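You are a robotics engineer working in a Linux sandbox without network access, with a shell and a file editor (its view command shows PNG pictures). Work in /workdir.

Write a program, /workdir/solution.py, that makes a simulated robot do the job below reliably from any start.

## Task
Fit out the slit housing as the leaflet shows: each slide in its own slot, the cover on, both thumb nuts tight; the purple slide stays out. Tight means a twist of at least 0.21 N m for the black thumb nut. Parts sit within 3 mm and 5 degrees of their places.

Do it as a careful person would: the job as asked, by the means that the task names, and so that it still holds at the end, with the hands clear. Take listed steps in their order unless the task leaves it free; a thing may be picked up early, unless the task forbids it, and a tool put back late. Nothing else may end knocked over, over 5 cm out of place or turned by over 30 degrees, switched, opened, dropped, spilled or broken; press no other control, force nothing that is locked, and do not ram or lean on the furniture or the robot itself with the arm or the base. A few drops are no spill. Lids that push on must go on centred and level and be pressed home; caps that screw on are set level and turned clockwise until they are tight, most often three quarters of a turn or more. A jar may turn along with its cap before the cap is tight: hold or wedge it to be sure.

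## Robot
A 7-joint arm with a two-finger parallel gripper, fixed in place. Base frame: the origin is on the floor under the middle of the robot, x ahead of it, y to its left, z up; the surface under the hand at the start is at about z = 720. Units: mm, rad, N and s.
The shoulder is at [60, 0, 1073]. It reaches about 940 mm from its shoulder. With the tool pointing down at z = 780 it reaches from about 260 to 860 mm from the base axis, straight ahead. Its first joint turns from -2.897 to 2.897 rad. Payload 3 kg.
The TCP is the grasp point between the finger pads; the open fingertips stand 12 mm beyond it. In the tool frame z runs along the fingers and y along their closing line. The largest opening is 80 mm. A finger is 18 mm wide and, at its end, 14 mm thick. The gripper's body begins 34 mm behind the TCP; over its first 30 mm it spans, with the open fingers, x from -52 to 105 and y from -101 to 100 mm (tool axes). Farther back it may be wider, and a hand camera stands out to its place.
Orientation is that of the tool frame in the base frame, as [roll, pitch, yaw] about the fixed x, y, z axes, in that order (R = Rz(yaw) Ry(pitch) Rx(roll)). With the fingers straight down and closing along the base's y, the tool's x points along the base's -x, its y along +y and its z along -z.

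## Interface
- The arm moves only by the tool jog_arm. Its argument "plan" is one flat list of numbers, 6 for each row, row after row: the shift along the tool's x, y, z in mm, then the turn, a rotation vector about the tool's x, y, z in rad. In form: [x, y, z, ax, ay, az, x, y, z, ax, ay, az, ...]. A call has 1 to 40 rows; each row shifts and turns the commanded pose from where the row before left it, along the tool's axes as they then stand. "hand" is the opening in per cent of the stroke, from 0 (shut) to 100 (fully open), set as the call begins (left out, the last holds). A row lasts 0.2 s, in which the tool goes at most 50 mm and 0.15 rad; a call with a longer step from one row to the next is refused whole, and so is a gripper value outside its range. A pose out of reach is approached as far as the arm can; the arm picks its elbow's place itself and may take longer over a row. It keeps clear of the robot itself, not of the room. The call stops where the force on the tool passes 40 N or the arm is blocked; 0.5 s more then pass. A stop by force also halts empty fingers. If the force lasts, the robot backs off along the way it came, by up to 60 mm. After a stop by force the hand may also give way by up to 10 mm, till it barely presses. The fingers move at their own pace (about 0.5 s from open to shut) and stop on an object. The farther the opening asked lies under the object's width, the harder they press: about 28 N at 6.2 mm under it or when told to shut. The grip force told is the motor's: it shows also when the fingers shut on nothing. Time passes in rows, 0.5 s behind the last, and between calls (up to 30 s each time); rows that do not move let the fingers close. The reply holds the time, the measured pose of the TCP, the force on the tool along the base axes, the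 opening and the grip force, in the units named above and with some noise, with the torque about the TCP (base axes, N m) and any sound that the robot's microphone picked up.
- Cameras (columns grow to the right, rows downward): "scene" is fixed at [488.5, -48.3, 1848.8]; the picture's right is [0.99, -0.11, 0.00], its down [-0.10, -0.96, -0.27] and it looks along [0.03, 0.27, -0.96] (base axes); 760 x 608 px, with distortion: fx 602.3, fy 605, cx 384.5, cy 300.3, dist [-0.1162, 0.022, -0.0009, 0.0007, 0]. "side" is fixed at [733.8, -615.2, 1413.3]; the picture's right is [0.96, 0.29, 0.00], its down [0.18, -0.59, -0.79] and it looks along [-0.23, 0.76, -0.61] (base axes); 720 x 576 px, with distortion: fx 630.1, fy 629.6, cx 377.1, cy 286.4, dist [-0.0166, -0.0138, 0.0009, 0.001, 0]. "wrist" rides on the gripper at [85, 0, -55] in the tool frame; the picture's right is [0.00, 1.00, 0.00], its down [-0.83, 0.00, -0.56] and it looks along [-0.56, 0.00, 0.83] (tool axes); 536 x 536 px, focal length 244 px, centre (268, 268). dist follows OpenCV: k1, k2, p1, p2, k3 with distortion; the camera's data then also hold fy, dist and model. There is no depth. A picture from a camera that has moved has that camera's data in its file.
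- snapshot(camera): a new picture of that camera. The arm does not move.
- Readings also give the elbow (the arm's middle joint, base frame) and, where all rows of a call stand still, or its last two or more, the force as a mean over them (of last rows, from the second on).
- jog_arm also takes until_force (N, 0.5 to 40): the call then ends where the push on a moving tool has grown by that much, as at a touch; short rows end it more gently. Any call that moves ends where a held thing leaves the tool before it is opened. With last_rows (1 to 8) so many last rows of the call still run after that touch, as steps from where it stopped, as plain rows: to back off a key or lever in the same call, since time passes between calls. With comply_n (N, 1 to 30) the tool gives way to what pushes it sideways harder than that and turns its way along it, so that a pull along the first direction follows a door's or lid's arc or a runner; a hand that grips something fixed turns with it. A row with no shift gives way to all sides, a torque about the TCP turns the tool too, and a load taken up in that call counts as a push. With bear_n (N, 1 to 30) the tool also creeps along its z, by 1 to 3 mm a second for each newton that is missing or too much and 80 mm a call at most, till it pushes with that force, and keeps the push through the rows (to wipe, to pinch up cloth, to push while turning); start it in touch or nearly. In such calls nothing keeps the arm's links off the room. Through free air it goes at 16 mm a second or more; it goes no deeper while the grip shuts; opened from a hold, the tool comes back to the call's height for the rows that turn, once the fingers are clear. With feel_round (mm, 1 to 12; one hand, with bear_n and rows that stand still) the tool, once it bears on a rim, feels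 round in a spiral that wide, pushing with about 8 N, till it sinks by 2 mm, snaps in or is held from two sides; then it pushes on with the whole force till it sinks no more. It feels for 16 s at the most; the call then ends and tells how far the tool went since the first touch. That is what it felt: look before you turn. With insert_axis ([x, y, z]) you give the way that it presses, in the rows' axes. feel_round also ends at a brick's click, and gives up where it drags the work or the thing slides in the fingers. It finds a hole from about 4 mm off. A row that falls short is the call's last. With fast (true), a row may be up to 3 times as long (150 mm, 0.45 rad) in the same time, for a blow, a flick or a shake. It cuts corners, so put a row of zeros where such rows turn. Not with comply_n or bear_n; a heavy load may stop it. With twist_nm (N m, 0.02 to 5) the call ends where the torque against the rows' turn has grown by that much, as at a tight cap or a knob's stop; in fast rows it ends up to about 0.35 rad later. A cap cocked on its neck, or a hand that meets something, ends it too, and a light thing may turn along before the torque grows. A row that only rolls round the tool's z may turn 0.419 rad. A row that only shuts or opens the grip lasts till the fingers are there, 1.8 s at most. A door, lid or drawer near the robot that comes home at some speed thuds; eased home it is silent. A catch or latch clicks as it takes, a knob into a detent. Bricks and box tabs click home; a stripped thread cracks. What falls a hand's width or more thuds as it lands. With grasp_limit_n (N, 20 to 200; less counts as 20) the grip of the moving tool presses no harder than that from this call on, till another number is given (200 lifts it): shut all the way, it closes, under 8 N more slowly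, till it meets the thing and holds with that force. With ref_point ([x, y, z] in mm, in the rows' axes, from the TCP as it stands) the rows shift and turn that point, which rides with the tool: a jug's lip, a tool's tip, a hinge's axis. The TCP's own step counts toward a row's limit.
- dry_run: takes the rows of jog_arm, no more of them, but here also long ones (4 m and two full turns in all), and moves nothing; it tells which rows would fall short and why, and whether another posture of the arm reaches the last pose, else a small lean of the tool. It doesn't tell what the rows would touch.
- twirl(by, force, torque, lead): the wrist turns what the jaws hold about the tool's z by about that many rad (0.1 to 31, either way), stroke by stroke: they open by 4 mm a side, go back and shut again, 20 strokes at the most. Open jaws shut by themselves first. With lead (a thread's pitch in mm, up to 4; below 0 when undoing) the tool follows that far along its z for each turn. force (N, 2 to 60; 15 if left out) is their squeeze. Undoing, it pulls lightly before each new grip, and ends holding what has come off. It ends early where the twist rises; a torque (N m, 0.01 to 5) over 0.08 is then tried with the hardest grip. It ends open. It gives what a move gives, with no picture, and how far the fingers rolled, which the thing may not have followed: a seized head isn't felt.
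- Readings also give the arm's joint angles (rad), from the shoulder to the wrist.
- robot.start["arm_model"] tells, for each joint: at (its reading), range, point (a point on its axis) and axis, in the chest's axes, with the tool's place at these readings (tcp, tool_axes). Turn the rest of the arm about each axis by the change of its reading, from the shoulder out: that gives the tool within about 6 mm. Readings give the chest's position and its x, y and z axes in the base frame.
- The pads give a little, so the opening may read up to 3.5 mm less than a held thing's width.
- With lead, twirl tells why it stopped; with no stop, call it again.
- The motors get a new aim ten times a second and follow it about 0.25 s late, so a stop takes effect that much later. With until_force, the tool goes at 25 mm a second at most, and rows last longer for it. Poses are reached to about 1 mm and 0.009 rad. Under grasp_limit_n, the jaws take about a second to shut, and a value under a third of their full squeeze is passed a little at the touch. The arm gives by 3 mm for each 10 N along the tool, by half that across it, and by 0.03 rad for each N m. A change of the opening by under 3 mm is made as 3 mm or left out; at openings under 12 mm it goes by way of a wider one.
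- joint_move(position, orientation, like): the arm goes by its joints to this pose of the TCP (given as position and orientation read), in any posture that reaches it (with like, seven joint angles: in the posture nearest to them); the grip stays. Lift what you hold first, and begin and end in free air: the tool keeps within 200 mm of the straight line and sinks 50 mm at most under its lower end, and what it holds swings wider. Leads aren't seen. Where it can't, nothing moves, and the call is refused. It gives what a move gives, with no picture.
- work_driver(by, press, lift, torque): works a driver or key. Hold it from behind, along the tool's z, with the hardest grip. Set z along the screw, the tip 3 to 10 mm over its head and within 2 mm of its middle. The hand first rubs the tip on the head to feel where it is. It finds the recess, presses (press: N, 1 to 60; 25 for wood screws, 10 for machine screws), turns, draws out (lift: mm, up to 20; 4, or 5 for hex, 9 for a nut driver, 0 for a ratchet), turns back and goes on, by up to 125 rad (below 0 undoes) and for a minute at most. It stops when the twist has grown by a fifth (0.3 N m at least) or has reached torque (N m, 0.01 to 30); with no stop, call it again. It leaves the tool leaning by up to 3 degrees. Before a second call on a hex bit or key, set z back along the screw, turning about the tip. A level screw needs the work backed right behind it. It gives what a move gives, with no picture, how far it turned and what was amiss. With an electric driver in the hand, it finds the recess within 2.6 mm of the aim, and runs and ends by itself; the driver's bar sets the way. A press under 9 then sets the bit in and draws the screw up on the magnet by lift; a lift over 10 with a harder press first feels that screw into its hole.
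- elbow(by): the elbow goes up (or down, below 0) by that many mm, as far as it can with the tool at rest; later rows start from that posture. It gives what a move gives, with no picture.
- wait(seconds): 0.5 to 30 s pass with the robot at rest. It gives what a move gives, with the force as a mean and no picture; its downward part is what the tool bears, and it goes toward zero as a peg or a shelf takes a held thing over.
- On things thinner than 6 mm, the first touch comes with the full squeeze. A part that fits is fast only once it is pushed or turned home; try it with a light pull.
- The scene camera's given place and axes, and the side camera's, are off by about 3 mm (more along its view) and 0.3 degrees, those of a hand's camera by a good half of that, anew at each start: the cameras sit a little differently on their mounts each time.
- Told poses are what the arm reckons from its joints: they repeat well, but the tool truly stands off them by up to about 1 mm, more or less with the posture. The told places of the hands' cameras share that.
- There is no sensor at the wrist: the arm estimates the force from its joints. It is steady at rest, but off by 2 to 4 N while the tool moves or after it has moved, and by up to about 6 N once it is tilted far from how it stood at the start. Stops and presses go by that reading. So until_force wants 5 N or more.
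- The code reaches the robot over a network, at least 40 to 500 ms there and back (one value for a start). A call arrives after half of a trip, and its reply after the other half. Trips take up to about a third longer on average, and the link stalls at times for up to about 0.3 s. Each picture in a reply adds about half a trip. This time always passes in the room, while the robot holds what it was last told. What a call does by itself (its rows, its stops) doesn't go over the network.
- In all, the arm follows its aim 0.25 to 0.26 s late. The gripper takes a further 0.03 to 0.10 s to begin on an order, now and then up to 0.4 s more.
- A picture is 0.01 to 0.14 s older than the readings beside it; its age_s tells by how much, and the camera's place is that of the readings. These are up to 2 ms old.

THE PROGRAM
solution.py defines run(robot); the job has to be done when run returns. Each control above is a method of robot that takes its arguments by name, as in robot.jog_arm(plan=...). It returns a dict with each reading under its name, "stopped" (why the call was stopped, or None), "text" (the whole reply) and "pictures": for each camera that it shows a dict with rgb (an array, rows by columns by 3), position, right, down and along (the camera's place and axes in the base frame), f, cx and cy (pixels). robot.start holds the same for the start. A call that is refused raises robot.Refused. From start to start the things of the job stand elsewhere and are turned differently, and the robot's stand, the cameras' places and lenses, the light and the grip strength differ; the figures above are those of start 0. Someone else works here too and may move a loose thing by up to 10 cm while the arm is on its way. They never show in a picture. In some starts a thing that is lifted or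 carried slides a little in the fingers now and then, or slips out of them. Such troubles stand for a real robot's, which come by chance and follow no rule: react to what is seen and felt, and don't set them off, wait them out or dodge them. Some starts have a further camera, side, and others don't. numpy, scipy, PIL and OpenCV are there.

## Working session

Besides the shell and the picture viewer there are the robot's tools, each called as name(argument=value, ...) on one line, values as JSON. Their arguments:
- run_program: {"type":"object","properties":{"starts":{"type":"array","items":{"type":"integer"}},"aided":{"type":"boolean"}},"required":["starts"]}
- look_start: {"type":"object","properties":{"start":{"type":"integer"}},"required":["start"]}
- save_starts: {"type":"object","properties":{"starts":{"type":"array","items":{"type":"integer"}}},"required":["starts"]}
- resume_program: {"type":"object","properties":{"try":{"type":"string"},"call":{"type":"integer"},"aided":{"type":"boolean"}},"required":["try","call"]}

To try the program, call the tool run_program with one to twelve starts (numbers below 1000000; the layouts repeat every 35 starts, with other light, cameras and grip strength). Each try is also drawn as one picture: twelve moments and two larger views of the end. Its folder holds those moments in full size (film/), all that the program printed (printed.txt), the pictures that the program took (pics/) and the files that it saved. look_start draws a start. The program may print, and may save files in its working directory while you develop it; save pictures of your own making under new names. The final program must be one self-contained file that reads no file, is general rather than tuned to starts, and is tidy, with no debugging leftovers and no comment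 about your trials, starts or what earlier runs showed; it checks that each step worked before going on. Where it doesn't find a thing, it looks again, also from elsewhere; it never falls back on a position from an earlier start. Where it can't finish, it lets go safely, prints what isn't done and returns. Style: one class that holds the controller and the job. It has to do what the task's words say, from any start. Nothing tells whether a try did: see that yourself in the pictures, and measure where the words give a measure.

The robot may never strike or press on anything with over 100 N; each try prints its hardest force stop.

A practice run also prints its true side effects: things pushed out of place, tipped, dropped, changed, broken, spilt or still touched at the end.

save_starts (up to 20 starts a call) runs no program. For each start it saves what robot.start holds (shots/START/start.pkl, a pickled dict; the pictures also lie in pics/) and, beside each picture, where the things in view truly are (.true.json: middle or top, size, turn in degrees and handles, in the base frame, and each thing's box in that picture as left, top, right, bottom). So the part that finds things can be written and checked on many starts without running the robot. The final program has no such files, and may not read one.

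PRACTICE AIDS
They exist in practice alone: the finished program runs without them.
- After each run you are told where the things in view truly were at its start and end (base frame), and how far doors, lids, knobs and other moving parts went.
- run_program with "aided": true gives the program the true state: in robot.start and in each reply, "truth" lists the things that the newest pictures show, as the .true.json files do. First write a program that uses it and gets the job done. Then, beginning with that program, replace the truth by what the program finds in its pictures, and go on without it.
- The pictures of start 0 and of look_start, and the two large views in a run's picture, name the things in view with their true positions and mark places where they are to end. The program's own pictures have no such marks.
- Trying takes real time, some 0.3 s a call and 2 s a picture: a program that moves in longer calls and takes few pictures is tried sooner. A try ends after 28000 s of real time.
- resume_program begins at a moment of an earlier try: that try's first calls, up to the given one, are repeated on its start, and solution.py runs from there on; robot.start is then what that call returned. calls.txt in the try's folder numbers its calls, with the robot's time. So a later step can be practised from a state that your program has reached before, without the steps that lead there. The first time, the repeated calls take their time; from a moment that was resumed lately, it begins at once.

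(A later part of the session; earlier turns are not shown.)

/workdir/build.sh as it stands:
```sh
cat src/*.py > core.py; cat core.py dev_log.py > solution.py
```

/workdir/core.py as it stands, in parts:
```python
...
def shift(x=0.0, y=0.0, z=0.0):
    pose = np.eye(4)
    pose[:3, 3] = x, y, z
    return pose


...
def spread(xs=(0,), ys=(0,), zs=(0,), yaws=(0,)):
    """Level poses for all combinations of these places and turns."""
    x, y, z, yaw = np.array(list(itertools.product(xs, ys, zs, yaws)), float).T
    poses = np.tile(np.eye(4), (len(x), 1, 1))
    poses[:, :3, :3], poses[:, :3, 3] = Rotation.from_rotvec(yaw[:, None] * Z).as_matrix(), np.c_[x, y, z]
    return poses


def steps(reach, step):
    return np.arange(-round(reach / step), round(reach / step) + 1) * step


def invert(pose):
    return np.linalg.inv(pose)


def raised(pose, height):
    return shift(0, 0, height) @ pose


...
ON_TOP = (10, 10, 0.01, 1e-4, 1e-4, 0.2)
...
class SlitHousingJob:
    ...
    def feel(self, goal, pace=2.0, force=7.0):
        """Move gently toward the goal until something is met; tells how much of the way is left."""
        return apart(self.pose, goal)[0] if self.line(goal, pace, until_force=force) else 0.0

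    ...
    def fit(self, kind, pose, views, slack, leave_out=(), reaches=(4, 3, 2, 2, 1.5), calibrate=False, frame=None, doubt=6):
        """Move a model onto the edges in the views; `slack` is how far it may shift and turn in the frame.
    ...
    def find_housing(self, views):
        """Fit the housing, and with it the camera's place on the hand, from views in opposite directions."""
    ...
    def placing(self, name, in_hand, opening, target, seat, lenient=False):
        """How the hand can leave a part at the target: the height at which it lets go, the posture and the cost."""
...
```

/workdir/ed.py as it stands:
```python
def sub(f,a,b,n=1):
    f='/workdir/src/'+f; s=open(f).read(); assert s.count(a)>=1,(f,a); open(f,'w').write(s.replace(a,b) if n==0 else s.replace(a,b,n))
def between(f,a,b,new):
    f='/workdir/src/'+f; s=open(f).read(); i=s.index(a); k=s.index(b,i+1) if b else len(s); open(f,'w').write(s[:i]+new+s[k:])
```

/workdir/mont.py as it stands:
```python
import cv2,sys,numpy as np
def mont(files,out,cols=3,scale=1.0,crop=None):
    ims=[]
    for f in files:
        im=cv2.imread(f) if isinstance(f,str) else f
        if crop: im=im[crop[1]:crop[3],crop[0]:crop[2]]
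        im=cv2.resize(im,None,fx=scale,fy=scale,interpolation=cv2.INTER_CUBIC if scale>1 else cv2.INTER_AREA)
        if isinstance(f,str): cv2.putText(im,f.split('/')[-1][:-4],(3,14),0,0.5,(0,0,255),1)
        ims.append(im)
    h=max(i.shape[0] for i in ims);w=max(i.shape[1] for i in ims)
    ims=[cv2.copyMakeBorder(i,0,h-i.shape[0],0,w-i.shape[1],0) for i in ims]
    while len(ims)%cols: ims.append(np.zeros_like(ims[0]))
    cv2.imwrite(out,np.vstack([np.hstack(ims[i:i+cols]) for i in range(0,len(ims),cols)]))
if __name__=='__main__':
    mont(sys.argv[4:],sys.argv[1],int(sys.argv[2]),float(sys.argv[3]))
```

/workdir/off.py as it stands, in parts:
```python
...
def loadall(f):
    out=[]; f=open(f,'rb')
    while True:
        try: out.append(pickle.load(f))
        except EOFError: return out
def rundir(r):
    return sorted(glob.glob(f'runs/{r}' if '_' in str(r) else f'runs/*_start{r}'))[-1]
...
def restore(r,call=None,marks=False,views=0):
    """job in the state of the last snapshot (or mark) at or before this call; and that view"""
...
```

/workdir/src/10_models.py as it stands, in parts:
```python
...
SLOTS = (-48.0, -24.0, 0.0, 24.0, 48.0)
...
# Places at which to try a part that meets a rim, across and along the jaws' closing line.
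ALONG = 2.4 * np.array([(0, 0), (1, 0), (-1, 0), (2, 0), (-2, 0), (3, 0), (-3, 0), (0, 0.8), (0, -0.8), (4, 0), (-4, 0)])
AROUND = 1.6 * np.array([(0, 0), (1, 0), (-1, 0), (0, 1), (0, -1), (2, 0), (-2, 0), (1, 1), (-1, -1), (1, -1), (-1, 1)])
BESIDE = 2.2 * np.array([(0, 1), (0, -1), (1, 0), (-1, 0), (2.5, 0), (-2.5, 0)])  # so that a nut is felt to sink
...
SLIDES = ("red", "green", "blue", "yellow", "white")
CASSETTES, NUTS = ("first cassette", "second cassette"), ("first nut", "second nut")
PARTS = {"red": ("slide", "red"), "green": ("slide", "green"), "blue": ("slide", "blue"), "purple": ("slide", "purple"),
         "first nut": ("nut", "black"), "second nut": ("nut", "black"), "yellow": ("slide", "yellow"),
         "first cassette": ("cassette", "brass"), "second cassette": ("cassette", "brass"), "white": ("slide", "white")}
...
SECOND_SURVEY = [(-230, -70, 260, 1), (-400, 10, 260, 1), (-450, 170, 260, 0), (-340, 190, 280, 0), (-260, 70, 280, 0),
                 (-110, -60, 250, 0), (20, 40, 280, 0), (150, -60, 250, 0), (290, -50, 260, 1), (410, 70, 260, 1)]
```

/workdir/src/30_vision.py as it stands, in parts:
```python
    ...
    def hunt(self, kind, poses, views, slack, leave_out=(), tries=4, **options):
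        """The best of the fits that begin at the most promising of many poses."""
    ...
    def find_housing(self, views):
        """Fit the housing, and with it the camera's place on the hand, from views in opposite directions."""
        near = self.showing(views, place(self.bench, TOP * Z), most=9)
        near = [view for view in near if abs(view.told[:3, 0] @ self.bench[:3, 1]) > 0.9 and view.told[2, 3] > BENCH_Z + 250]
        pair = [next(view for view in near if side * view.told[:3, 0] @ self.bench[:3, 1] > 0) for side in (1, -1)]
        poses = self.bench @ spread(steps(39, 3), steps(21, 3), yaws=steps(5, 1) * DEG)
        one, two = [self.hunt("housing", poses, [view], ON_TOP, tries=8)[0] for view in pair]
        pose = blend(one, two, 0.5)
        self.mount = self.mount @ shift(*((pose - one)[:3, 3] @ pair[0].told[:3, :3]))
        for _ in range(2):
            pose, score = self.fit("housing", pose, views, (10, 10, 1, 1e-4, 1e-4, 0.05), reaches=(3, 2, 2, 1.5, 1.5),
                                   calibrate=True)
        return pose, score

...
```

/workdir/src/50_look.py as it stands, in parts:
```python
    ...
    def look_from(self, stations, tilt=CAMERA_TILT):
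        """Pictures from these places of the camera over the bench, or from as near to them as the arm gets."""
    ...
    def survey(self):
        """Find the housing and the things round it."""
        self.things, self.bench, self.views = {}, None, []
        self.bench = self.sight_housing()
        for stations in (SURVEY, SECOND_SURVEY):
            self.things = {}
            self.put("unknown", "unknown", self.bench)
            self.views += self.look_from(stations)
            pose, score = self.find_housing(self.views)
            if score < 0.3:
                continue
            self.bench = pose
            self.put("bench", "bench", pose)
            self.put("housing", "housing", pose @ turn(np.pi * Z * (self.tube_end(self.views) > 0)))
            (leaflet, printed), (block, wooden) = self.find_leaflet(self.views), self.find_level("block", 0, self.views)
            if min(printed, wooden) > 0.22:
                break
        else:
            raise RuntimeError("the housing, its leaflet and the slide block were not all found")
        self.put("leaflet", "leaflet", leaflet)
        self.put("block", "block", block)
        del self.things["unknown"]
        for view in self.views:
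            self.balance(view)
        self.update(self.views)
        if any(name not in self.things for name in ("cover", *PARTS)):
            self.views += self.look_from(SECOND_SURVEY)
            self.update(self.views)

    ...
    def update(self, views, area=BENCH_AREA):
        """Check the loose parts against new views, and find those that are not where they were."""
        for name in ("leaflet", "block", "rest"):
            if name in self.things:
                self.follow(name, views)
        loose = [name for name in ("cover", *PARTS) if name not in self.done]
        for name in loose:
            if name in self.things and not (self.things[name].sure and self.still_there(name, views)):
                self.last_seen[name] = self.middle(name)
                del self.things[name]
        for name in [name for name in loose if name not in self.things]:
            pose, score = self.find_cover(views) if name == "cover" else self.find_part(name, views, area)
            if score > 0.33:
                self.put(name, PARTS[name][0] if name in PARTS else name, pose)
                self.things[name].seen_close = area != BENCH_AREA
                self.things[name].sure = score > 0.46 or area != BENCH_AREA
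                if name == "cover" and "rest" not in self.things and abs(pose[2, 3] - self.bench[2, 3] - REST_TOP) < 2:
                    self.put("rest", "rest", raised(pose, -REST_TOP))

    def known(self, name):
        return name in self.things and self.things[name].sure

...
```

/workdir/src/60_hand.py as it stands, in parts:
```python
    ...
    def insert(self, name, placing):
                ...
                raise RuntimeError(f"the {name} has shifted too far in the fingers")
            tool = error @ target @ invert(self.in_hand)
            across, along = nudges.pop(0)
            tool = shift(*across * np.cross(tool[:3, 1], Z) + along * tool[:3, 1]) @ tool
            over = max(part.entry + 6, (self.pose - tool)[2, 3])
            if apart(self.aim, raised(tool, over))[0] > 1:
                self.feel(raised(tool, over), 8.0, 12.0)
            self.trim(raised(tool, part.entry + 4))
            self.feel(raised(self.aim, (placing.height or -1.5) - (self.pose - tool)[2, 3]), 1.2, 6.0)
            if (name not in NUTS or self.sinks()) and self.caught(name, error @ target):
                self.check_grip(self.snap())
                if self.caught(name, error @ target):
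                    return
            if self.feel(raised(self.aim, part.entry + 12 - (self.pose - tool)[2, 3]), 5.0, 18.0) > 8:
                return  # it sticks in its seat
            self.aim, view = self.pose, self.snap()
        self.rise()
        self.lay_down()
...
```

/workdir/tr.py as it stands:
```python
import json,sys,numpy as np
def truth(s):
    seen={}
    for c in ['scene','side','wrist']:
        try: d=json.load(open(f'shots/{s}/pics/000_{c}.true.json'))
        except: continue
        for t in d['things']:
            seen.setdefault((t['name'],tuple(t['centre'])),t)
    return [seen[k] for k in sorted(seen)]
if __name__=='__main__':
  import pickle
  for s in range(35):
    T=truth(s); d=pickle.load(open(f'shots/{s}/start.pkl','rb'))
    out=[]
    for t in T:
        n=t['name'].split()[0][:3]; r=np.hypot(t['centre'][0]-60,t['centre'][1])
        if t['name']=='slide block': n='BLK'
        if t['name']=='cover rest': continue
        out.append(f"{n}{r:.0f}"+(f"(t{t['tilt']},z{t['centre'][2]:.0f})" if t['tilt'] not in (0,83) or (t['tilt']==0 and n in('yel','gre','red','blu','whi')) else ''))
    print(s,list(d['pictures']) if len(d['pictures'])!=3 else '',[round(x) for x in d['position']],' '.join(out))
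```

```bash
cd /workdir && cat t30.py; cat dev_log.py; cat off.py; cat t38.py; cat s.py
```

```text
from off import *
import time,resource,sys
resource.setrlimit(resource.RLIMIT_AS,(6<<30,6<<30))
j,V=restore(sys.argv[1],33,views=9)
j.views=V; self=j
def mem(t): print(t,resource.getrusage(resource.RUSAGE_SELF).ru_maxrss//1024,'MB',round(time.process_time()),flush=True)
mem('start')
j.sight_housing=lambda b=j.bench:b
j.look_from=lambda s:V
old=SlitHousingJob.find_part
def fp(j,n,*a):
    r=old(j,n,*a); mem((n,round(r[1],2))); return r
SlitHousingJob.find_part=fp
j.survey()


# ---- development logging ----
import pickle, time, copy, traceback, inspect
np.set_printoptions(precision=1, suppress=True, linewidth=200)
_f = open('dev.txt', 'w'); _S = []; _J = SlitHousingJob; _calls = [0]; _fits = []
def say(*a):
    print(f'[{_calls[0]}]', *a, file=_f, flush=True)
def short(n): return n[0] + n.split()[-1][:3] if ' ' in n else n[:4]
def inH(j, P):
    Q = invert(j.bench) @ P
    return f"({Q[0,3]:.1f},{Q[1,3]:.1f},{Q[2,3]:.1f})"
def delta(D):
    r = rotvec(D) / DEG
    return f"({D[0,3]:.1f},{D[1,3]:.1f},{D[2,3]:.1f}|{r[0]:.1f},{r[1]:.1f},{r[2]:.1f})"
class Counted:
    def __init__(s, r): s._r = r
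    def __getattr__(s, k):
        v = getattr(s._r, k)
        if k in ('start', 'Refused'): return v
        def call(**kw):
            _calls[0] += 1
            try: r = v(**kw)
            except s._r.Refused as e: say('REFUSED', k, e); raise
            if k == 'twirl': say('  twirl', round(kw['by'], 1), r['fingers rolled'], r['strokes'], r['position'][2], r['width'], r['stopped'])
            elif r.get('stopped'): say('  stop', inspect.stack()[2].function, inspect.stack()[3].function, r['stopped'].replace('stopped in row', 'r').replace('the force on the tool changed by as much as was asked', 'touch').split(';')[0][:60], r['position'][2], r['wrist_torque'][2])
            truthful(r)
            snd = [l for l in r.get('text', '').split('\n') if 'sound' in l or 'heard' in l]
            if snd: say('  SOUND', snd)
            return r
        return call
_job = []; _true = {}
def true_pose(j, r, name, guess):
    c = [t for t in r.get('truth') or [] if name.split()[-1] in t['name'] and 'rest' not in t['name']]
    if not c: return None
    t = min(c, key=lambda t: norm(guess[:3, 3] - t['centre']))
    P = [shift(*t['centre']) @ turn((t['yaw'] + a) * DEG * Z) @ turn(t['tilt'] * DEG * Y) @ turn(b * Z) @ shift(0, 0, -t['size'][2] / 2) for a in (0, 180) for b in (0, np.pi)]
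    return min(P, key=lambda p: apart(p, guess)[1])
def truthful(r):
    j = _job[0] if _job else None
    if j and 'truth' in r: _true['r'] = r
def foot_error(j):
    P = true_pose(j, _true.get('r', {}), j.held, j.pose @ j.in_hand)
    return '' if P is None else 'ERR ' + delta(invert(P) @ j.pose @ j.in_hand)
def wrap(name, after):
    old = getattr(_J, name)
    def new(j, *a, **k):
        pre = SimpleNamespace(in_hand=j.in_hand, t=time.process_time(), nfit=len(_fits), things={n: t.pose for n, t in j.things.items()})
        r = old(j, *a, **k); after(j, pre, r, *a, **k); return r
    setattr(_J, name, new)
def state(j):
    return copy.deepcopy({k: v for k, v in j.__dict__.items() if k not in ('robot', 'views', 'postures', 'reply')})
def on_snap(j, pre, v):
    _S.append(dict(call=_calls[0], tag='/'.join(f.function for f in inspect.stack()[2:8] if f.function != 'new'), state=state(j), truth=_true.get('r', {}).get('truth')))
    v.call = _calls[0]
    with open('states.pkl', 'ab') as f: pickle.dump(_S[-1], f)
def scores(pre): return f"{_fits[pre.nfit]:.2f}/{max(_fits[pre.nfit:]):.2f}" if len(_fits) > pre.nfit else '-'
wrap('snap', on_snap)
wrap('fit', lambda j, pre, r, *a, **k: _fits.append(r[1]))
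wrap('find_part', lambda j, pre, r, n, *a: say(' find', short(n), f'{r[1]:.2f}', '' if r[0] is None else inH(j, r[0]) + f' t{np.degrees(np.arccos(r[0][2,2].clip(-1,1))):.0f}'))
wrap('find_level', lambda j, pre, r, n, *a: say(' find', n, f'{r[1]:.2f}', inH(j, r[0]), f'{yaw_of(invert(j.bench) @ r[0]) / DEG:.0f}'))
wrap('find_tilted', lambda j, pre, r, n, *a: say(' tilted', n, f'{r[1]:.2f}', inH(j, r[0])))
wrap('find_leaflet', lambda j, pre, r, *a: say(' leaflet', f'{r[1]:.2f}', inH(j, r[0]), f'{yaw_of(invert(j.bench) @ r[0]) / DEG:.0f}'))
wrap('find_housing', lambda j, pre, r, *a: say(' housing', f'{r[1]:.2f}', delta(j.mount)))
wrap('printed_order', lambda j, pre, r, *a: say(' order', r))
wrap('confirm', lambda j, pre, r, n: say(' confirm', short(n), scores(pre), f'moved {r:.1f}', (j.things[n].pose - pre.things[n])[:3, 3]))
wrap('check_grip', lambda j, pre, r, v: say('  grip', scores(pre), delta(j.in_hand @ invert(pre.in_hand)), foot_error(j)))
wrap('housing_error', lambda j, pre, r, v: say('  housing', scores(pre), delta(invert(j.bench) @ r @ j.bench)))
wrap('caught', lambda j, pre, r, n, t: say('  caught', r, delta(invert(t) @ j.pose @ j.in_hand)))
wrap('height_over_seat', lambda j, pre, r, n, v: say(' SITS', short(n), f'{_fits[pre.nfit+1]:.2f}/{max(_fits[pre.nfit+1:]):.2f}', None if r is None else round(r, 1)))
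wrap('tighten', lambda j, pre, r, *a: say('  tight', r))
wrap('resists', lambda j, pre, r, *a: say('  resists', r, j.reply['wrist_torque'][2]))
wrap('shut_in', lambda j, pre, r: say('shut in', r, f'{time.process_time() - pre.t:.0f}s'))
wrap('blocker', lambda j, pre, r, *a: say(' BLOCKER', a[0], r))
wrap('layover', lambda j, pre, r, n, *a: say(' layover', short(n), r and inH(j, r[1][0]), f'{time.process_time() - pre.t:.0f}s'))
wrap('lay_down', lambda j, pre, r, *a: say(' laid down', {short(n): (inH(j, t.pose), t.sure) for n, t in j.things.items() if n in pre.things and norm(t.pose - pre.things[n]).max() > 0}))
wrap('press', lambda j, pre, r, n: say(' PRESSED', n))
wrap('look_round', lambda j, pre, r, s: say(' looked round', inH(j, shift(*s))))
_pick, _insert, _persist = _J.pick, _J.insert, _J.persist
def pick(j, n, g):
    T = g.at @ g.tool
    say('PICK', short(n), inH(j, T), f'w{2*g.half[1]:.0f} o{g.opening:.0f} lean{lean_of(T)/DEG:.0f} cost{g.cost:.1f}', f'slant{g.slant/DEG:.0f}'); return _pick(j, n, g)
def insert(j, n, p):
    T = p.target @ invert(j.in_hand)
    say('INSERT', short(n), f'lean{lean_of(T)/DEG:.0f} cam{T[2,0]:+.1f} h{p.height:.0f} cost{p.cost:.1f}'); return _insert(j, n, p)
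def persist(j, step, *a, **k):
    def logged(*a):
        with open('marks.pkl', 'ab') as f: pickle.dump(dict(call=_calls[0], step=step.__name__, args=a, state=state(j)), f)
        try: return step(*a)
        except (KeyError, IndexError) as e: say("SETBACK BUG", repr(e)); say(traceback.format_exc()); raise
        except (RuntimeError, LookupError, j.robot.Refused) as e: say('SETBACK', e); raise
        except Exception as e: say('SETBACK BUG', repr(e)); say(traceback.format_exc()); raise
    return _persist(j, logged, *a, **k)
_J.pick, _J.insert, _J.persist = pick, insert, persist
def run(robot):
    j = _J(Counted(robot)); _job.append(j)
    try: j.work()
    except Exception: say(traceback.format_exc()); raise
    finally: say('END', len(j.done), f'cpu {time.process_time():.0f}s clock {j.reply["clock"]:.0f}s')
wrap('sinks', lambda j, pre, r: say('  sinks', r, j.reply.get('the tool went since the first touch'), j.reply['ft_force']))
wrap('shove', lambda j, pre, r, n, p: say('SHOVED', short(n), inH(j, p.at), p.way @ j.bench[:3, :2], f'{p.length:.0f} lean{lean_of(p.at)/DEG:.0f}'))
import pickle,glob,json,numpy as np,cv2,importlib
from core import *
from mont import mont
from tr import truth
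np.set_printoptions(precision=2,suppress=True,linewidth=170)
class Fake:
    def __init__(s,n): s.start=pickle.load(open(f'shots/{n}/start.pkl','rb'))
def job(run):
    n=int(run.split('start')[1]); d=pickle.load(open(f'runs/{run}/log.pkl','rb'))
    j=SlitHousingJob(Fake(n%35)); j.bench=d['H']; V=[]
    for e in d['log']:
        j.pose=e['pose']; j.width=e['width']; v=j.view_of(e['pic'],True); v.tag=e['tag']; V.append(v)
    return j,V,truth(n%35)
def tpose(t):
    R=turn(t['yaw']*DEG*Z)@turn(t['tilt']*DEG*Y); return shift(*t['centre'])@R@shift(0,0,-t['size'][2]/2)
def overlay(j,v,items,centre=None,r=40,k=6,screens=None):
    if centre is None: x0=y0=0; im=v.image
    else:
        u=j.project(v,np.array([centre]))[0]; x0,y0=int(u[0])-r,int(u[1])-r
        im=cv2.copyMakeBorder(v.image,600,600,600,600,0)[y0+600:y0+600+2*r,x0+600:x0+600+2*r]
    im=cv2.resize(np.clip(im,0,255).astype(np.uint8)[...,::-1],None,fx=k,fy=k,interpolation=cv2.INTER_CUBIC)
    for kind,pose in items:
        if not len(MODELS[kind].edges): continue
        e=j.seen_edges(v,kind,pose,np.zeros((0,4,4)))
        for u in j.project(v,place(pose,e[:,0])): cv2.circle(im,(int((u[0]-x0+.5)*k),int((u[1]-y0+.5)*k)),1 if k>2 else 0,(255,0,255),-1)
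    return im
def relog(run):
    n=int(run.split('start')[1]); d=pickle.load(open(f'runs/{run}/log.pkl','rb'))
    j=SlitHousingJob(Fake(n%35)); j.bench=d['H']; V=[]
    for e in d['log']:
        j.pose=e['pose']; j.width=e['width']; j.mount=e['mount']; v=j.view_of(e['pic'],True); v.tag=e['tag']; v.truth=e['truth']; V.append(v)
    return j,V
def ortho(j,v,F,xr,yr,res,grid=5,gain=1):
    xs=np.arange(xr[0],xr[1],res); ys=np.arange(yr[1],yr[0],-res)
    P=place(F,np.stack([*np.meshgrid(xs,ys),np.zeros((len(ys),len(xs)))],-1))
    im=np.clip(j.sample(v.image,j.project(v,P))*gain,0,255).astype(np.uint8)[...,::-1].copy()
    if grid:
        for x in np.arange(np.ceil(xr[0]/grid)*grid,xr[1],grid):
            u=int(round((x-xr[0])/res)); im[::6,min(u,im.shape[1]-1)]=(0,255,255); cv2.putText(im,'%g'%x,(u,10),0,.35,(0,255,255))
        for y in np.arange(np.ceil(yr[0]/grid)*grid,yr[1],grid):
            u=int(round((yr[1]-y)/res)); im[min(u,im.shape[0]-1),::6]=(0,255,255); cv2.putText(im,'%g'%y,(0,u),0,.35,(0,255,255))
    return im
def known(r):
    run=sorted(glob.glob(f'runs/009_start{r}')+glob.glob(f'runs/01[5-6]_start{r}'))[-1][5:]
    j,V,T=job(run); j.things,j.bench,j.mount=pickle.load(open(f'v/things{r}.pkl','rb'))
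    for v in V: j.balance(v)
    return j,V,T
def loadall(f):
    out=[]; f=open(f,'rb')
    while True:
        try: out.append(pickle.load(f))
        except EOFError: return out
def rundir(r):
    return sorted(glob.glob(f'runs/{r}' if '_' in str(r) else f'runs/*_start{r}'))[-1]
def picture(d,k):
    f=sorted(glob.glob(d+'/pics/*_wrist.png'),key=lambda f:int(f.split('/')[-1].split('_')[0]))[1:][k]; p=json.load(open(f[:-3]+'json')); p['rgb']=cv2.imread(f)[...,::-1].copy(); return p
def restore(r,call=None,marks=False,views=0):
    """job in the state of the last snapshot (or mark) at or before this call; and that view"""
    d=rundir(r); n=int(d.split('start')[1]); j=SlitHousingJob(Fake(n%35)); S=loadall(d+'/states.pkl')
    def view(k):
        j.__dict__.update(pickle.loads(pickle.dumps(S[k]['state']))); v=j.view_of(picture(d,k),True); v.tag=S[k]['tag']; v.call=S[k]['call']; return v
    V=[view(k) for k in range(len(S)) if 'survey' in S[k]['tag']] if marks else []
    ks=[k for k in range(len(S)) if call is None or S[k]['call']<=call]
    W=[view(k) for k in ks[-max(1,views):]]
    if marks: j.__dict__.update([m for m in loadall(d+'/marks.pkl') if call is None or m['call']<=call][-1]['state'])
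    j.views=V
    for v in V: j.balance(v)
    return j,(W if views else W[-1])
def world(n):
    """job whose things stand at the true places of layout n (the housing from the scene picture)"""
    import os
    j=SlitHousingJob(Fake(n)); T=truth(n); f=f'v/bench{n}.pkl'
    if not os.path.exists(f):
        v=j.view_of(j.robot.start['pictures']['scene'],False); j.bench=j.spot_housing(v)[0]
        H=j.hunt('housing',j.bench@spread(steps(15,3),steps(15,3),yaws=steps(3,1)*DEG),[v],ON_TOP,tries=6)[0]
        b=[t for t in T if t['name']=='slide block']
        if b:
            B=tpose(b[0]); B=B@turn(np.pi*Z*(B[:3,0]@H[:3,0]<0)); H=B@shift((invert(B)@H)[0,3],0,0); H[2,3]=720
        pickle.dump(H,open(f,'wb'))
    j.bench=H=pickle.load(open(f,'rb')); j.put('bench','bench',H); j.put('housing','housing',H)
    j.put('leaflet','leaflet',H@shift(30,97,0)); j.put('block','block',H@shift(-305,0,0))
    for t in T:
        w=t['name'].split(); P=tpose(t)
        if t['name']=='leaflet':
            L=flat(*t['centre'][:2],720,t['yaw']*DEG); j.put('leaflet','leaflet',L@shift(0,-97,0))
        elif t['name']=='slide block': j.put('block','block',P)
        elif t['name']=='slotted cover': j.put('cover','cover',P); j.put('rest','rest',raised(P,-14))
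        elif w[-1] in('nut','cassette'): j.put(('second ' if 'first '+w[-1] in j.things else 'first ')+w[-1],w[-1],P)
        elif w[-1]=='slide': j.put(w[0],'slide',P)
    j.places={"first cassette": (POCKETS[0], 0, 16), "second cassette": (POCKETS[1], 0, 16),
              **{name: (x, 0, 16) for name, x in zip(('yellow','green','red','blue','white'), SLOTS)}, "cover": (0, 0, TOP),
              "first nut": (STUDS[0], 0, TOP + 6), "second nut": (STUDS[1], 0, TOP + 6)}
    j.bare=lambda p:(lambda q:(q[...,0]>-500)&(q[...,0]<540)&(q[...,1]>-135)&(q[...,1]<255))(place(invert(H),p))
    return j
import re,glob,sys
for f in sorted(glob.glob(f'runs/{sys.argv[1]}*/dev.txt')):
    for blk in open(f).read().split('INSERT')[1:]:
        C=re.findall(r'caught (\w)\w+ \(([-\d.]+),([-\d.]+),([-\d.]+)',blk.split('SITS')[0].split('SETBACK')[0])
        if any(c[0]=='F' for c in C) and 'start47' not in f:
            n=sum(c[0]=='F' for c in C)+1
            print(f[5:8],f[14:-8],' '.join(blk.split()[:2]),' '.join(f'{c[1]},{c[2]},{c[3]}'+('!' if c[0]=='T' else '') for c in C[:n]))
# compact summary of runs
import sys,glob,re
for a in sys.argv[1:]:
  for d in sorted(glob.glob(f'runs/{a}*'),key=lambda d:(d[:8],int(d.split('start')[1]))):
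    L=open(d+'/dev.txt').read().split('\n'); o=[]; tries=0; seen=False
    for l in L:
        m=re.match(r'\[(\d+)\]\s+(.*)',l)
        if not m:
            if 'Error' in l: o.append(l)
            continue
        c,t=m.groups(); w=t.split()
        if w[0]=='order': seen=True
        if w[0]=='leaflet' and abs(float(w[2].split(',')[1])-97)>4: o.append('leaflet'+w[2]+w[3])
        if w[0]=='find' and (float(w[2])<.46): o.append(f'find:{w[1]}={w[2]}@{c}')
        if w[0]=='PICK': o.append(f'{w[1]}:{w[3]}'+('' if w[5]=='lean0' else 'L'+w[5][4:])+('' if w[-1]=='slant0' or 'slant' not in t else 'S'+w[-1][5:]))
        if w[0]=='INSERT': tries=0; o.append('>'+('' if w[2]=='lean0' else 'e' if w[3] in('cam+0.8','cam+0.7') else 'f'))
        if w[0]=='caught' and w[1]=='False': o.append('x')
        if w[0]=='SITS' and not (w[1][1:]=='nut' and w[3]!='None' and 5.5<float(w[3])<8.5) and (w[3]=='None' or abs(float(w[3]))>1.3 or float(w[2][-4:])<.55): o.append(f'SITS{w[2]},{w[3]}@{c}')
        if w[0]=='sinks' and w[1]=='False': o.append('nosink')
        if w[0]=='laid': o.append('v' if 'True' in t else 'v?')
        if w[0] in('SETBACK','SHOVED','BLOCKER','PRESSED','REFUSED','SOUND'): o.append(f'[{c} {t.replace("SETBACK ","").replace("the ","")[:48]}]')
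        if w[0]=='shut' and w[2]!='[]': o.append(t)
        if w[0]=='layover' and int(w[-1][:-1])>20: o.append('slow'+w[-1])
        if w[0]=='twirl': o.append('t%.0f'%float(w[2])+('' if w[6]=='None' else 's' if 'rose' in t else '['+' '.join(w[6:12])+']'))
        if w[0]=='resists': o.append('R' if w[1]=='True' else 'r')
        if w[0]=='tight' and w[1]=='False': o.append('LOOSE')
        if w[0]=='END': o.append(t)
    t=' '.join(o).replace(' >','>').replace(' x','x').replace(' v','v').replace(' slipped out of fingers',' SLIP').replace("SOUND ['heard: ",'').replace("']",''); print(d[5:],t if len(t)<900 else t[:800]+' ... '+t[-60:])
```

```bash
cd /workdir && export OMP_NUM_THREADS=1 OPENBLAS_NUM_THREADS=1 && head -20 runs/040_start47/dev.txt; cat > t39.py <<'E'
from off import *
import sys,time
for r in sys.argv[1:]:
    d=rundir(r); S=loadall(d+'/states.pkl')
    ks=[s['call'] for s in S if 'survey' in s['tag'] and 'unknown' in s['state']['things']]
    j,V=restore(r,ks[-1],views=len(ks))
    t=time.process_time()
    pose,score=j.find_housing(V)
    later=[s for s in S if 'housing' in s['state']['things']][0]['state']['bench']
    print(r,len(V),round(score,2),(invert(later)@pose)[:3,3],'rough',(invert(pose)@j.bench)[:2,3],j.mount[:3,3],round(time.process_time()-t),
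      [round(j.fit('housing',pose@shift(x),V,ON_TOP)[1],2) for x in (-48,-24,24,48)])
E
python3 t39.py 040_start47 040_start48 040_start49 040_start50
```

```text
[31]  housing 0.58 (-0.7,0.1,-1.7|0.1,-0.0,-0.0)
[31]  leaflet 0.75 (-40.9,84.9,-0.0) 1
[31]  find block 0.83 (-353.2,0.4,-0.0) 180
[31]  find cover 0.85 (327.5,35.9,14.0) 90
[31]  tilted cover 0.86 (327.4,35.8,14.2)
[31]  find red 0.79 (-448.4,104.5,1.5) t83
[31]  find gree 0.74 (-424.3,228.9,1.5) t83
[31]  find blue 0.78 (-508.8,81.4,1.5) t83
[31]  find purp 0.74 (-369.0,0.4,9.9) t0
[31]  find fnut 0.84 (250.7,-5.8,0.0) t0
[31]  find snut 0.35 (35.4,9.6,32.6) t13
[31]  find yell 0.74 (-13.1,-55.7,9.1) t92
[31]  find fcas 0.77 (-84.8,-92.7,-0.0) t0
[31]  find scas 0.78 (-392.0,-97.7,-0.0) t0
[31]  find whit 0.73 (-350.3,157.7,1.5) t83
[35]  order ['yellow', 'green', 'red', 'blue', 'white']
[35] shut in ['second nut'] 13s
[45]  find snut 0.36 (31.6,-5.7,37.6) t44
[45]  looked round (32.3,8.7,47.2)
[45]  layover snut (225.0,60.0,0.0) 2s
040_start47 9 0.58 [0. 0. 0.] rough [40.04 -3.36] [-0.72  0.08 -1.74] 0 [np.float64(0.87), np.float64(0.67), np.float64(0.51), np.float64(0.44)]
040_start48 9 0.8 [ 0. -0.  0.] rough [-3.27 -6.45] [ 0.54 -0.13 -0.7 ] 0 [np.float64(0.54), np.float64(0.61), np.float64(0.61), np.float64(0.53)]
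040_start49 9 0.81 [-0.  0.  0.] rough [-14.72   5.43] [ 0.09  0.34 -0.29] 0 [np.float64(0.54), np.float64(0.61), np.float64(0.62), np.float64(0.55)]
040_start50 9 0.84 [ 0.  0. -0.] rough [-0.05  0.58] [ 1.64 -1.41 -0.63] 0 [np.float64(0.58), np.float64(0.65), np.float64(0.65), np.float64(0.57)]
```

```bash
cd /workdir && python3 t38.py 040; python3 t38.py 037;  python3 t38.py 036
```

```text
040 40 whit lean40 -0.0,-0.3,32.6 0.9,0.0,24.2!
040 43 gree lean35 0.2,-0.7,32.6 1.7,0.1,17.9!
040 43 whit lean45 -1.2,-0.1,33.9 2.1,-0.2,21.2!
040 48 red lean35 -0.6,0.3,34.7 2.1,-0.0,35.1 -2.4,-0.8,34.4 3.6,-0.7,34.5 -4.6,0.4,19.8!
040 49 blue lean40 -0.5,0.4,32.4 2.1,-0.3,33.6 -2.6,0.2,33.9 4.8,0.6,34.1 -5.3,0.2,33.9 7.3,0.4,34.0 -6.6,0.4,34.4 -0.0,0.8,31.6 -0.2,-1.7,33.3 9.3,0.0,33.9 -10.3,0.4,33.9
040 52 red lean30 -0.8,-0.5,31.9 2.5,-0.9,34.0 -2.8,0.2,21.6!
040 52 whit lean50 -0.3,-1.1,33.4 1.9,0.2,32.8 -2.1,-0.6,23.6!
040 54 whit lean45 0.1,-1.1,31.9 2.3,0.2,34.0 -1.3,-0.2,14.4!
040 55 cove lean40 0.3,0.2,15.9 -1.7,-0.3,17.3 0.4,-0.3,7.8!
040 56 red lean35 -0.3,-0.4,34.1 1.6,-0.3,34.4 -2.9,-0.1,19.0!
040 56 whit lean47 0.3,-0.4,33.7 2.1,0.4,34.6 -1.6,0.2,18.0!
040 56 cove lean0 -0.3,-0.3,16.0 1.1,0.3,17.0 -2.1,0.4,0.4!
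037 36 yell lean55 0.0,-0.0,35.8 -2.6,-0.3,35.5 2.5,0.2,35.8 -3.8,-0.7,20.2!
037 36 whit lean46 0.0,0.1,33.1 1.6,-0.1,34.1 -1.7,-0.4,22.5!
037 38 cove lean0 0.5,-0.3,16.4 1.6,0.5,16.4 -0.9,0.3,5.6!
037 40 scas lean30 0.9,-0.2,32.8 2.2,-0.2,17.5!
037 45 blue lean55 -0.3,-0.8,36.0 -2.2,0.8,10.2!
037 46 red lean30 -1.0,0.2,2.2! 16.5,-0.4,6.4 2.4,-0.3,34.5 -3.2,-0.7,34.7 4.3,-0.5,34.4 -5.4,0.5,34.3 7.1,0.6,34.4 -6.4,-0.4,34.4
036 20 cove lean40 -0.6,-0.7,21.2 -1.6,0.0,21.1 1.7,-0.3,12.4!
036 31 yell lean55 -0.9,-0.4,35.3 -3.2,0.4,35.3 1.2,0.2,8.5!
036 31 blue lean35 0.9,-0.1,33.7 2.6,0.4,10.0!
036 31 whit lean40 -1.1,0.3,34.4 2.4,0.0,6.9!
```

```bash
cd /workdir && export OMP_NUM_THREADS=1 OPENBLAS_NUM_THREADS=1 && cat > /tmp/e.py <<'E'
from ed import *
sub('30_vision.py','''        one, two = [self.hunt("housing", poses, [view], ON_TOP, tries=8)[0] for view in pair]
''','''        pose = max((self.hunt("housing", poses, [view], ON_TOP, tries=8) for view in pair), key=lambda fit: fit[1])[0]
        fits = [[self.hunt("housing", pose @ spread(x + steps(10, 2), steps(8, 2)), [view], ON_TOP) for view in pair]
                for x in steps(72, SLOTS[1] - SLOTS[0])]  # one slot may have been taken for another
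        (one, _), (two, _) = max(fits, key=lambda both: both[0][1] + both[1][1])
''')
sub('50_look.py','''        if any(name not in self.things for name in ("cover", *PARTS)):
            self.views += self.look_from(SECOND_SURVEY)''','''        if not all(self.known(name) for name in ("cover", *PARTS)):
            self.views += self.look_from(SECOND_SURVEY)''')
sub('50_look.py','''            if score > 0.33:
''','''            if score > (0.42 if name in NUTS else 0.33):
''')
sub('60_hand.py','''            self.feel(raised(self.aim, (placing.height or -1.5) - (self.pose - tool)[2, 3]), 1.2, 6.0)
''','''            for force in (6.0, 8.0):  # a part that only rubs in the mouth of its slot is pushed on
                self.feel(raised(self.aim, (placing.height or -1.5) - (self.pose - tool)[2, 3]), 1.2, force)
                if name not in SLIDES + CASSETTES or not part.caught < (self.pose - tool)[2, 3] < part.entry - 1.2:
                    break
''')
sub('10_models.py','''ALONG = 2.4 * np.array([(0, 0), (1, 0), (-1, 0), (2, 0), (-2, 0), (3, 0), (-3, 0), (0, 0.8), (0, -0.8), (4, 0), (-4, 0)])
''','''ALONG = 2.4 * np.array([(0, 0), (1, 0), (-1, 0), (2, 0), (-2, 0), (3, 0), (-3, 0), (0, 0.8), (0, -0.8), (0.5, 0), (-0.5, 0),
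                        (4, 0), (-4, 0)])
''')
E
PYTHONPATH=/workdir python3 /tmp/e.py && sh build.sh && python3 t39.py $(cd runs; ls -d 040_* 037_* 036_*) 2>&1 | sed 's/np.float64//g'; grep -h "find .nut" runs/03[4-9]*/dev.txt runs/040*/dev.txt | awk '{print $4}' | sort | uniq -c | head -30
```

```text
036_start20 9 0.83 [ 0. -0. -0.] rough [-2.35  8.32] [ 0.88  0.49 -0.17] 0 [(0.55), (0.63), (0.63), (0.55)]
036_start31 9 0.86 [-0. -0. -0.] rough [  1.27 -12.86] [ 1.34 -1.95 -1.18] 0 [(0.59), (0.65), (0.67), (0.58)]
036_start34 9 0.84 [ 0. -0. -0.] rough [ 3.23 -8.18] [ 0.24 -1.74 -1.31] 0 [(0.58), (0.65), (0.66), (0.58)]
036_start4 9 0.83 [ 0.  0. -0.] rough [-16.58  -5.38] [ 2.39 -0.58  0.41] 0 [(0.55), (0.62), (0.63), (0.55)]
037_start35 9 0.86 [ 0.  0. -0.] rough [-5.13 -5.55] [ 1.27 -0.66 -0.17] 0 [(0.58), (0.66), (0.65), (0.57)]
037_start36 9 0.8 [-0.  0.  0.] rough [ -8.85 -11.47] [ 1.04 -1.36  0.45] 0 [(0.53), (0.6), (0.6), (0.52)]
037_start37 9 0.76 [-0. -0.  0.] rough [ 3.38 -5.83] [-0.95 -0.3   0.81] 0 [(0.51), (0.57), (0.57), (0.5)]
037_start38 9 0.76 [ 0. -0. -0.] rough [3.06 2.15] [-0.08 -0.51 -0.23] 0 [(0.53), (0.59), (0.59), (0.52)]
037_start39 9 0.85 [0. 0. 0.] rough [-4.22  4.37] [ 0.05  0.59 -0.67] 0 [(0.58), (0.65), (0.64), (0.56)]
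037_start40 9 0.86 [0. 0. 0.] rough [-5.38 -1.47] [ 0.86 -0.41 -2.43] 0 [(0.57), (0.65), (0.65), (0.57)]
037_start41 9 0.85 [-0.  0.  0.] rough [ 2.71 -5.19] [-0.14 -0.88  1.22] 0 [(0.58), (0.66), (0.66), (0.57)]
037_start42 9 0.86 [-0. -0. -0.] rough [ 4.8 -5.1] [ 1.43 -1.19 -0.93] 0 [(0.57), (0.65), (0.66), (0.58)]
Traceback (most recent call last):
  File "/workdir/t39.py", line 9, in <module>
    later=[s for s in S if 'housing' in s['state']['things']][0]['state']['bench']
          ~~~~~~~~~~~~~~~~~~~~~~~~~~~~~~~~~~~~~~~~~~~~~~~~~~~^^^
IndexError: list index out of range
      1 0.33
      3 0.34
      2 0.35
      4 0.36
      1 0.38
      1 0.40
      2 0.41
      1 0.42
      2 0.44
      2 0.45
      1 0.55
      2 0.57
      1 0.60
      1 0.62
      1 0.66
      3 0.69
      5 0.70
      2 0.71
      4 0.72
      3 0.73
      7 0.74
      8 0.75
      4 0.76
      5 0.77
      4 0.78
      3 0.79
      6 0.80
      8 0.81
      3 0.82
      4 0.83
```

```bash
cd /workdir && export OMP_NUM_THREADS=1 OPENBLAS_NUM_THREADS=1 && python3 t39.py $(cd runs; ls -d 040_*) 2>&1 | sed 's/np.float64//g' | cut -c1-80; grep  "find .nut 0.[34]" runs/03[4-9]*/dev.txt runs/040*/dev.txt | cut -c1-100
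```

```text
040_start40 9 0.85 [-0.  0. -0.] rough [-5.35 -1.46] [ 0.8  -0.76 -2.52] 0 [(0.5
040_start43 9 0.82 [-0.  0. -0.] rough [-0.13 -5.23] [ 1.12 -0.82 -1.07] 0 [(0.5
040_start47 9 0.87 [-47.92   0.     0.03] rough [87.96 -3.36] [-0.68  0.25 -1.73
040_start48 9 0.8 [ 0.  0. -0.] rough [-3.27 -6.45] [ 0.53 -0.13 -0.7 ] 0 [(0.54
040_start49 9 0.81 [ 0. -0.  0.] rough [-14.72   5.43] [ 0.09  0.33 -0.29] 0 [(0
040_start50 9 0.84 [ 0.  0. -0.] rough [-0.05  0.58] [ 1.64 -1.41 -0.63] 0 [(0.5
040_start51 9 0.83 [-0.  0. -0.] rough [ 3.87 -3.12] [-0.01 -0.74 -0.04] 0 [(0.5
040_start52 9 0.76 [-0.  0. -0.] rough [6.48 8.51] [ 0.38 -0.49  0.75] 0 [(0.51)
040_start53 9 0.86 [-0. -0. -0.] rough [-0.77  2.26] [-0.8  -1.51  3.  ] 0 [(0.5
040_start54 9 0.8 [-0.  0.  0.] rough [0.87 0.9 ] [1.19 0.39 0.78] 0 [(0.54), (0
040_start55 9 0.72 [ 0.  0. -0.] rough [ -5.17 -11.06] [ 0.06  0.6  -1.76] 0 [(0
040_start56 9 0.83 [-0. -0. -0.] rough [ 0.44 -5.27] [ 1.52 -0.4   0.58] 0 [(0.5
runs/040_start47/dev.txt:[31]  find snut 0.35 (35.4,9.6,32.6) t13
runs/040_start47/dev.txt:[45]  find snut 0.36 (31.6,-5.7,37.6) t44
runs/040_start47/dev.txt:[79]  find snut 0.34 (33.1,-18.9,58.4) t102
runs/040_start47/dev.txt:[123]  find snut 0.41 (33.4,16.5,56.7) t121
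runs/040_start47/dev.txt:[132]  find snut 0.40 (33.0,-8.9,35.2) t8
runs/040_start47/dev.txt:[232]  find snut 0.34 (124.9,13.1,76.1) t149
runs/040_start47/dev.txt:[335]  find snut 0.33 (123.9,13.3,74.7) t151
runs/040_start47/dev.txt:[454]  find snut 0.45 (30.9,12.9,60.1) t155
runs/040_start47/dev.txt:[542]  find snut 0.44 (124.1,13.3,75.6) t151
runs/040_start47/dev.txt:[636]  find snut 0.34 (116.4,9.5,51.8) t14
runs/040_start47/dev.txt:[759]  find snut 0.35 (-129.2,29.4,57.4) t95
runs/040_start47/dev.txt:[848]  find snut 0.42 (121.7,16.9,63.3) t123
runs/040_start47/dev.txt:[949]  find snut 0.44 (123.9,13.2,75.6) t151
runs/040_start47/dev.txt:[1069]  find snut 0.36 (-128.8,29.3,57.5) t97
runs/040_start47/dev.txt:[1158]  find snut 0.36 (123.8,13.3,74.3) t150
runs/040_start47/dev.txt:[1262]  find snut 0.36 (124.6,12.3,76.5) t153
runs/040_start47/dev.txt:[1385]  find snut 0.38 (-129.2,29.6,56.2) t96
runs/040_start47/dev.txt:[1476]  find snut 0.45 (123.2,15.4,66.3) t132
runs/040_start47/dev.txt:[1696]  find snut 0.41 (-130.3,29.6,52.6) t95
```

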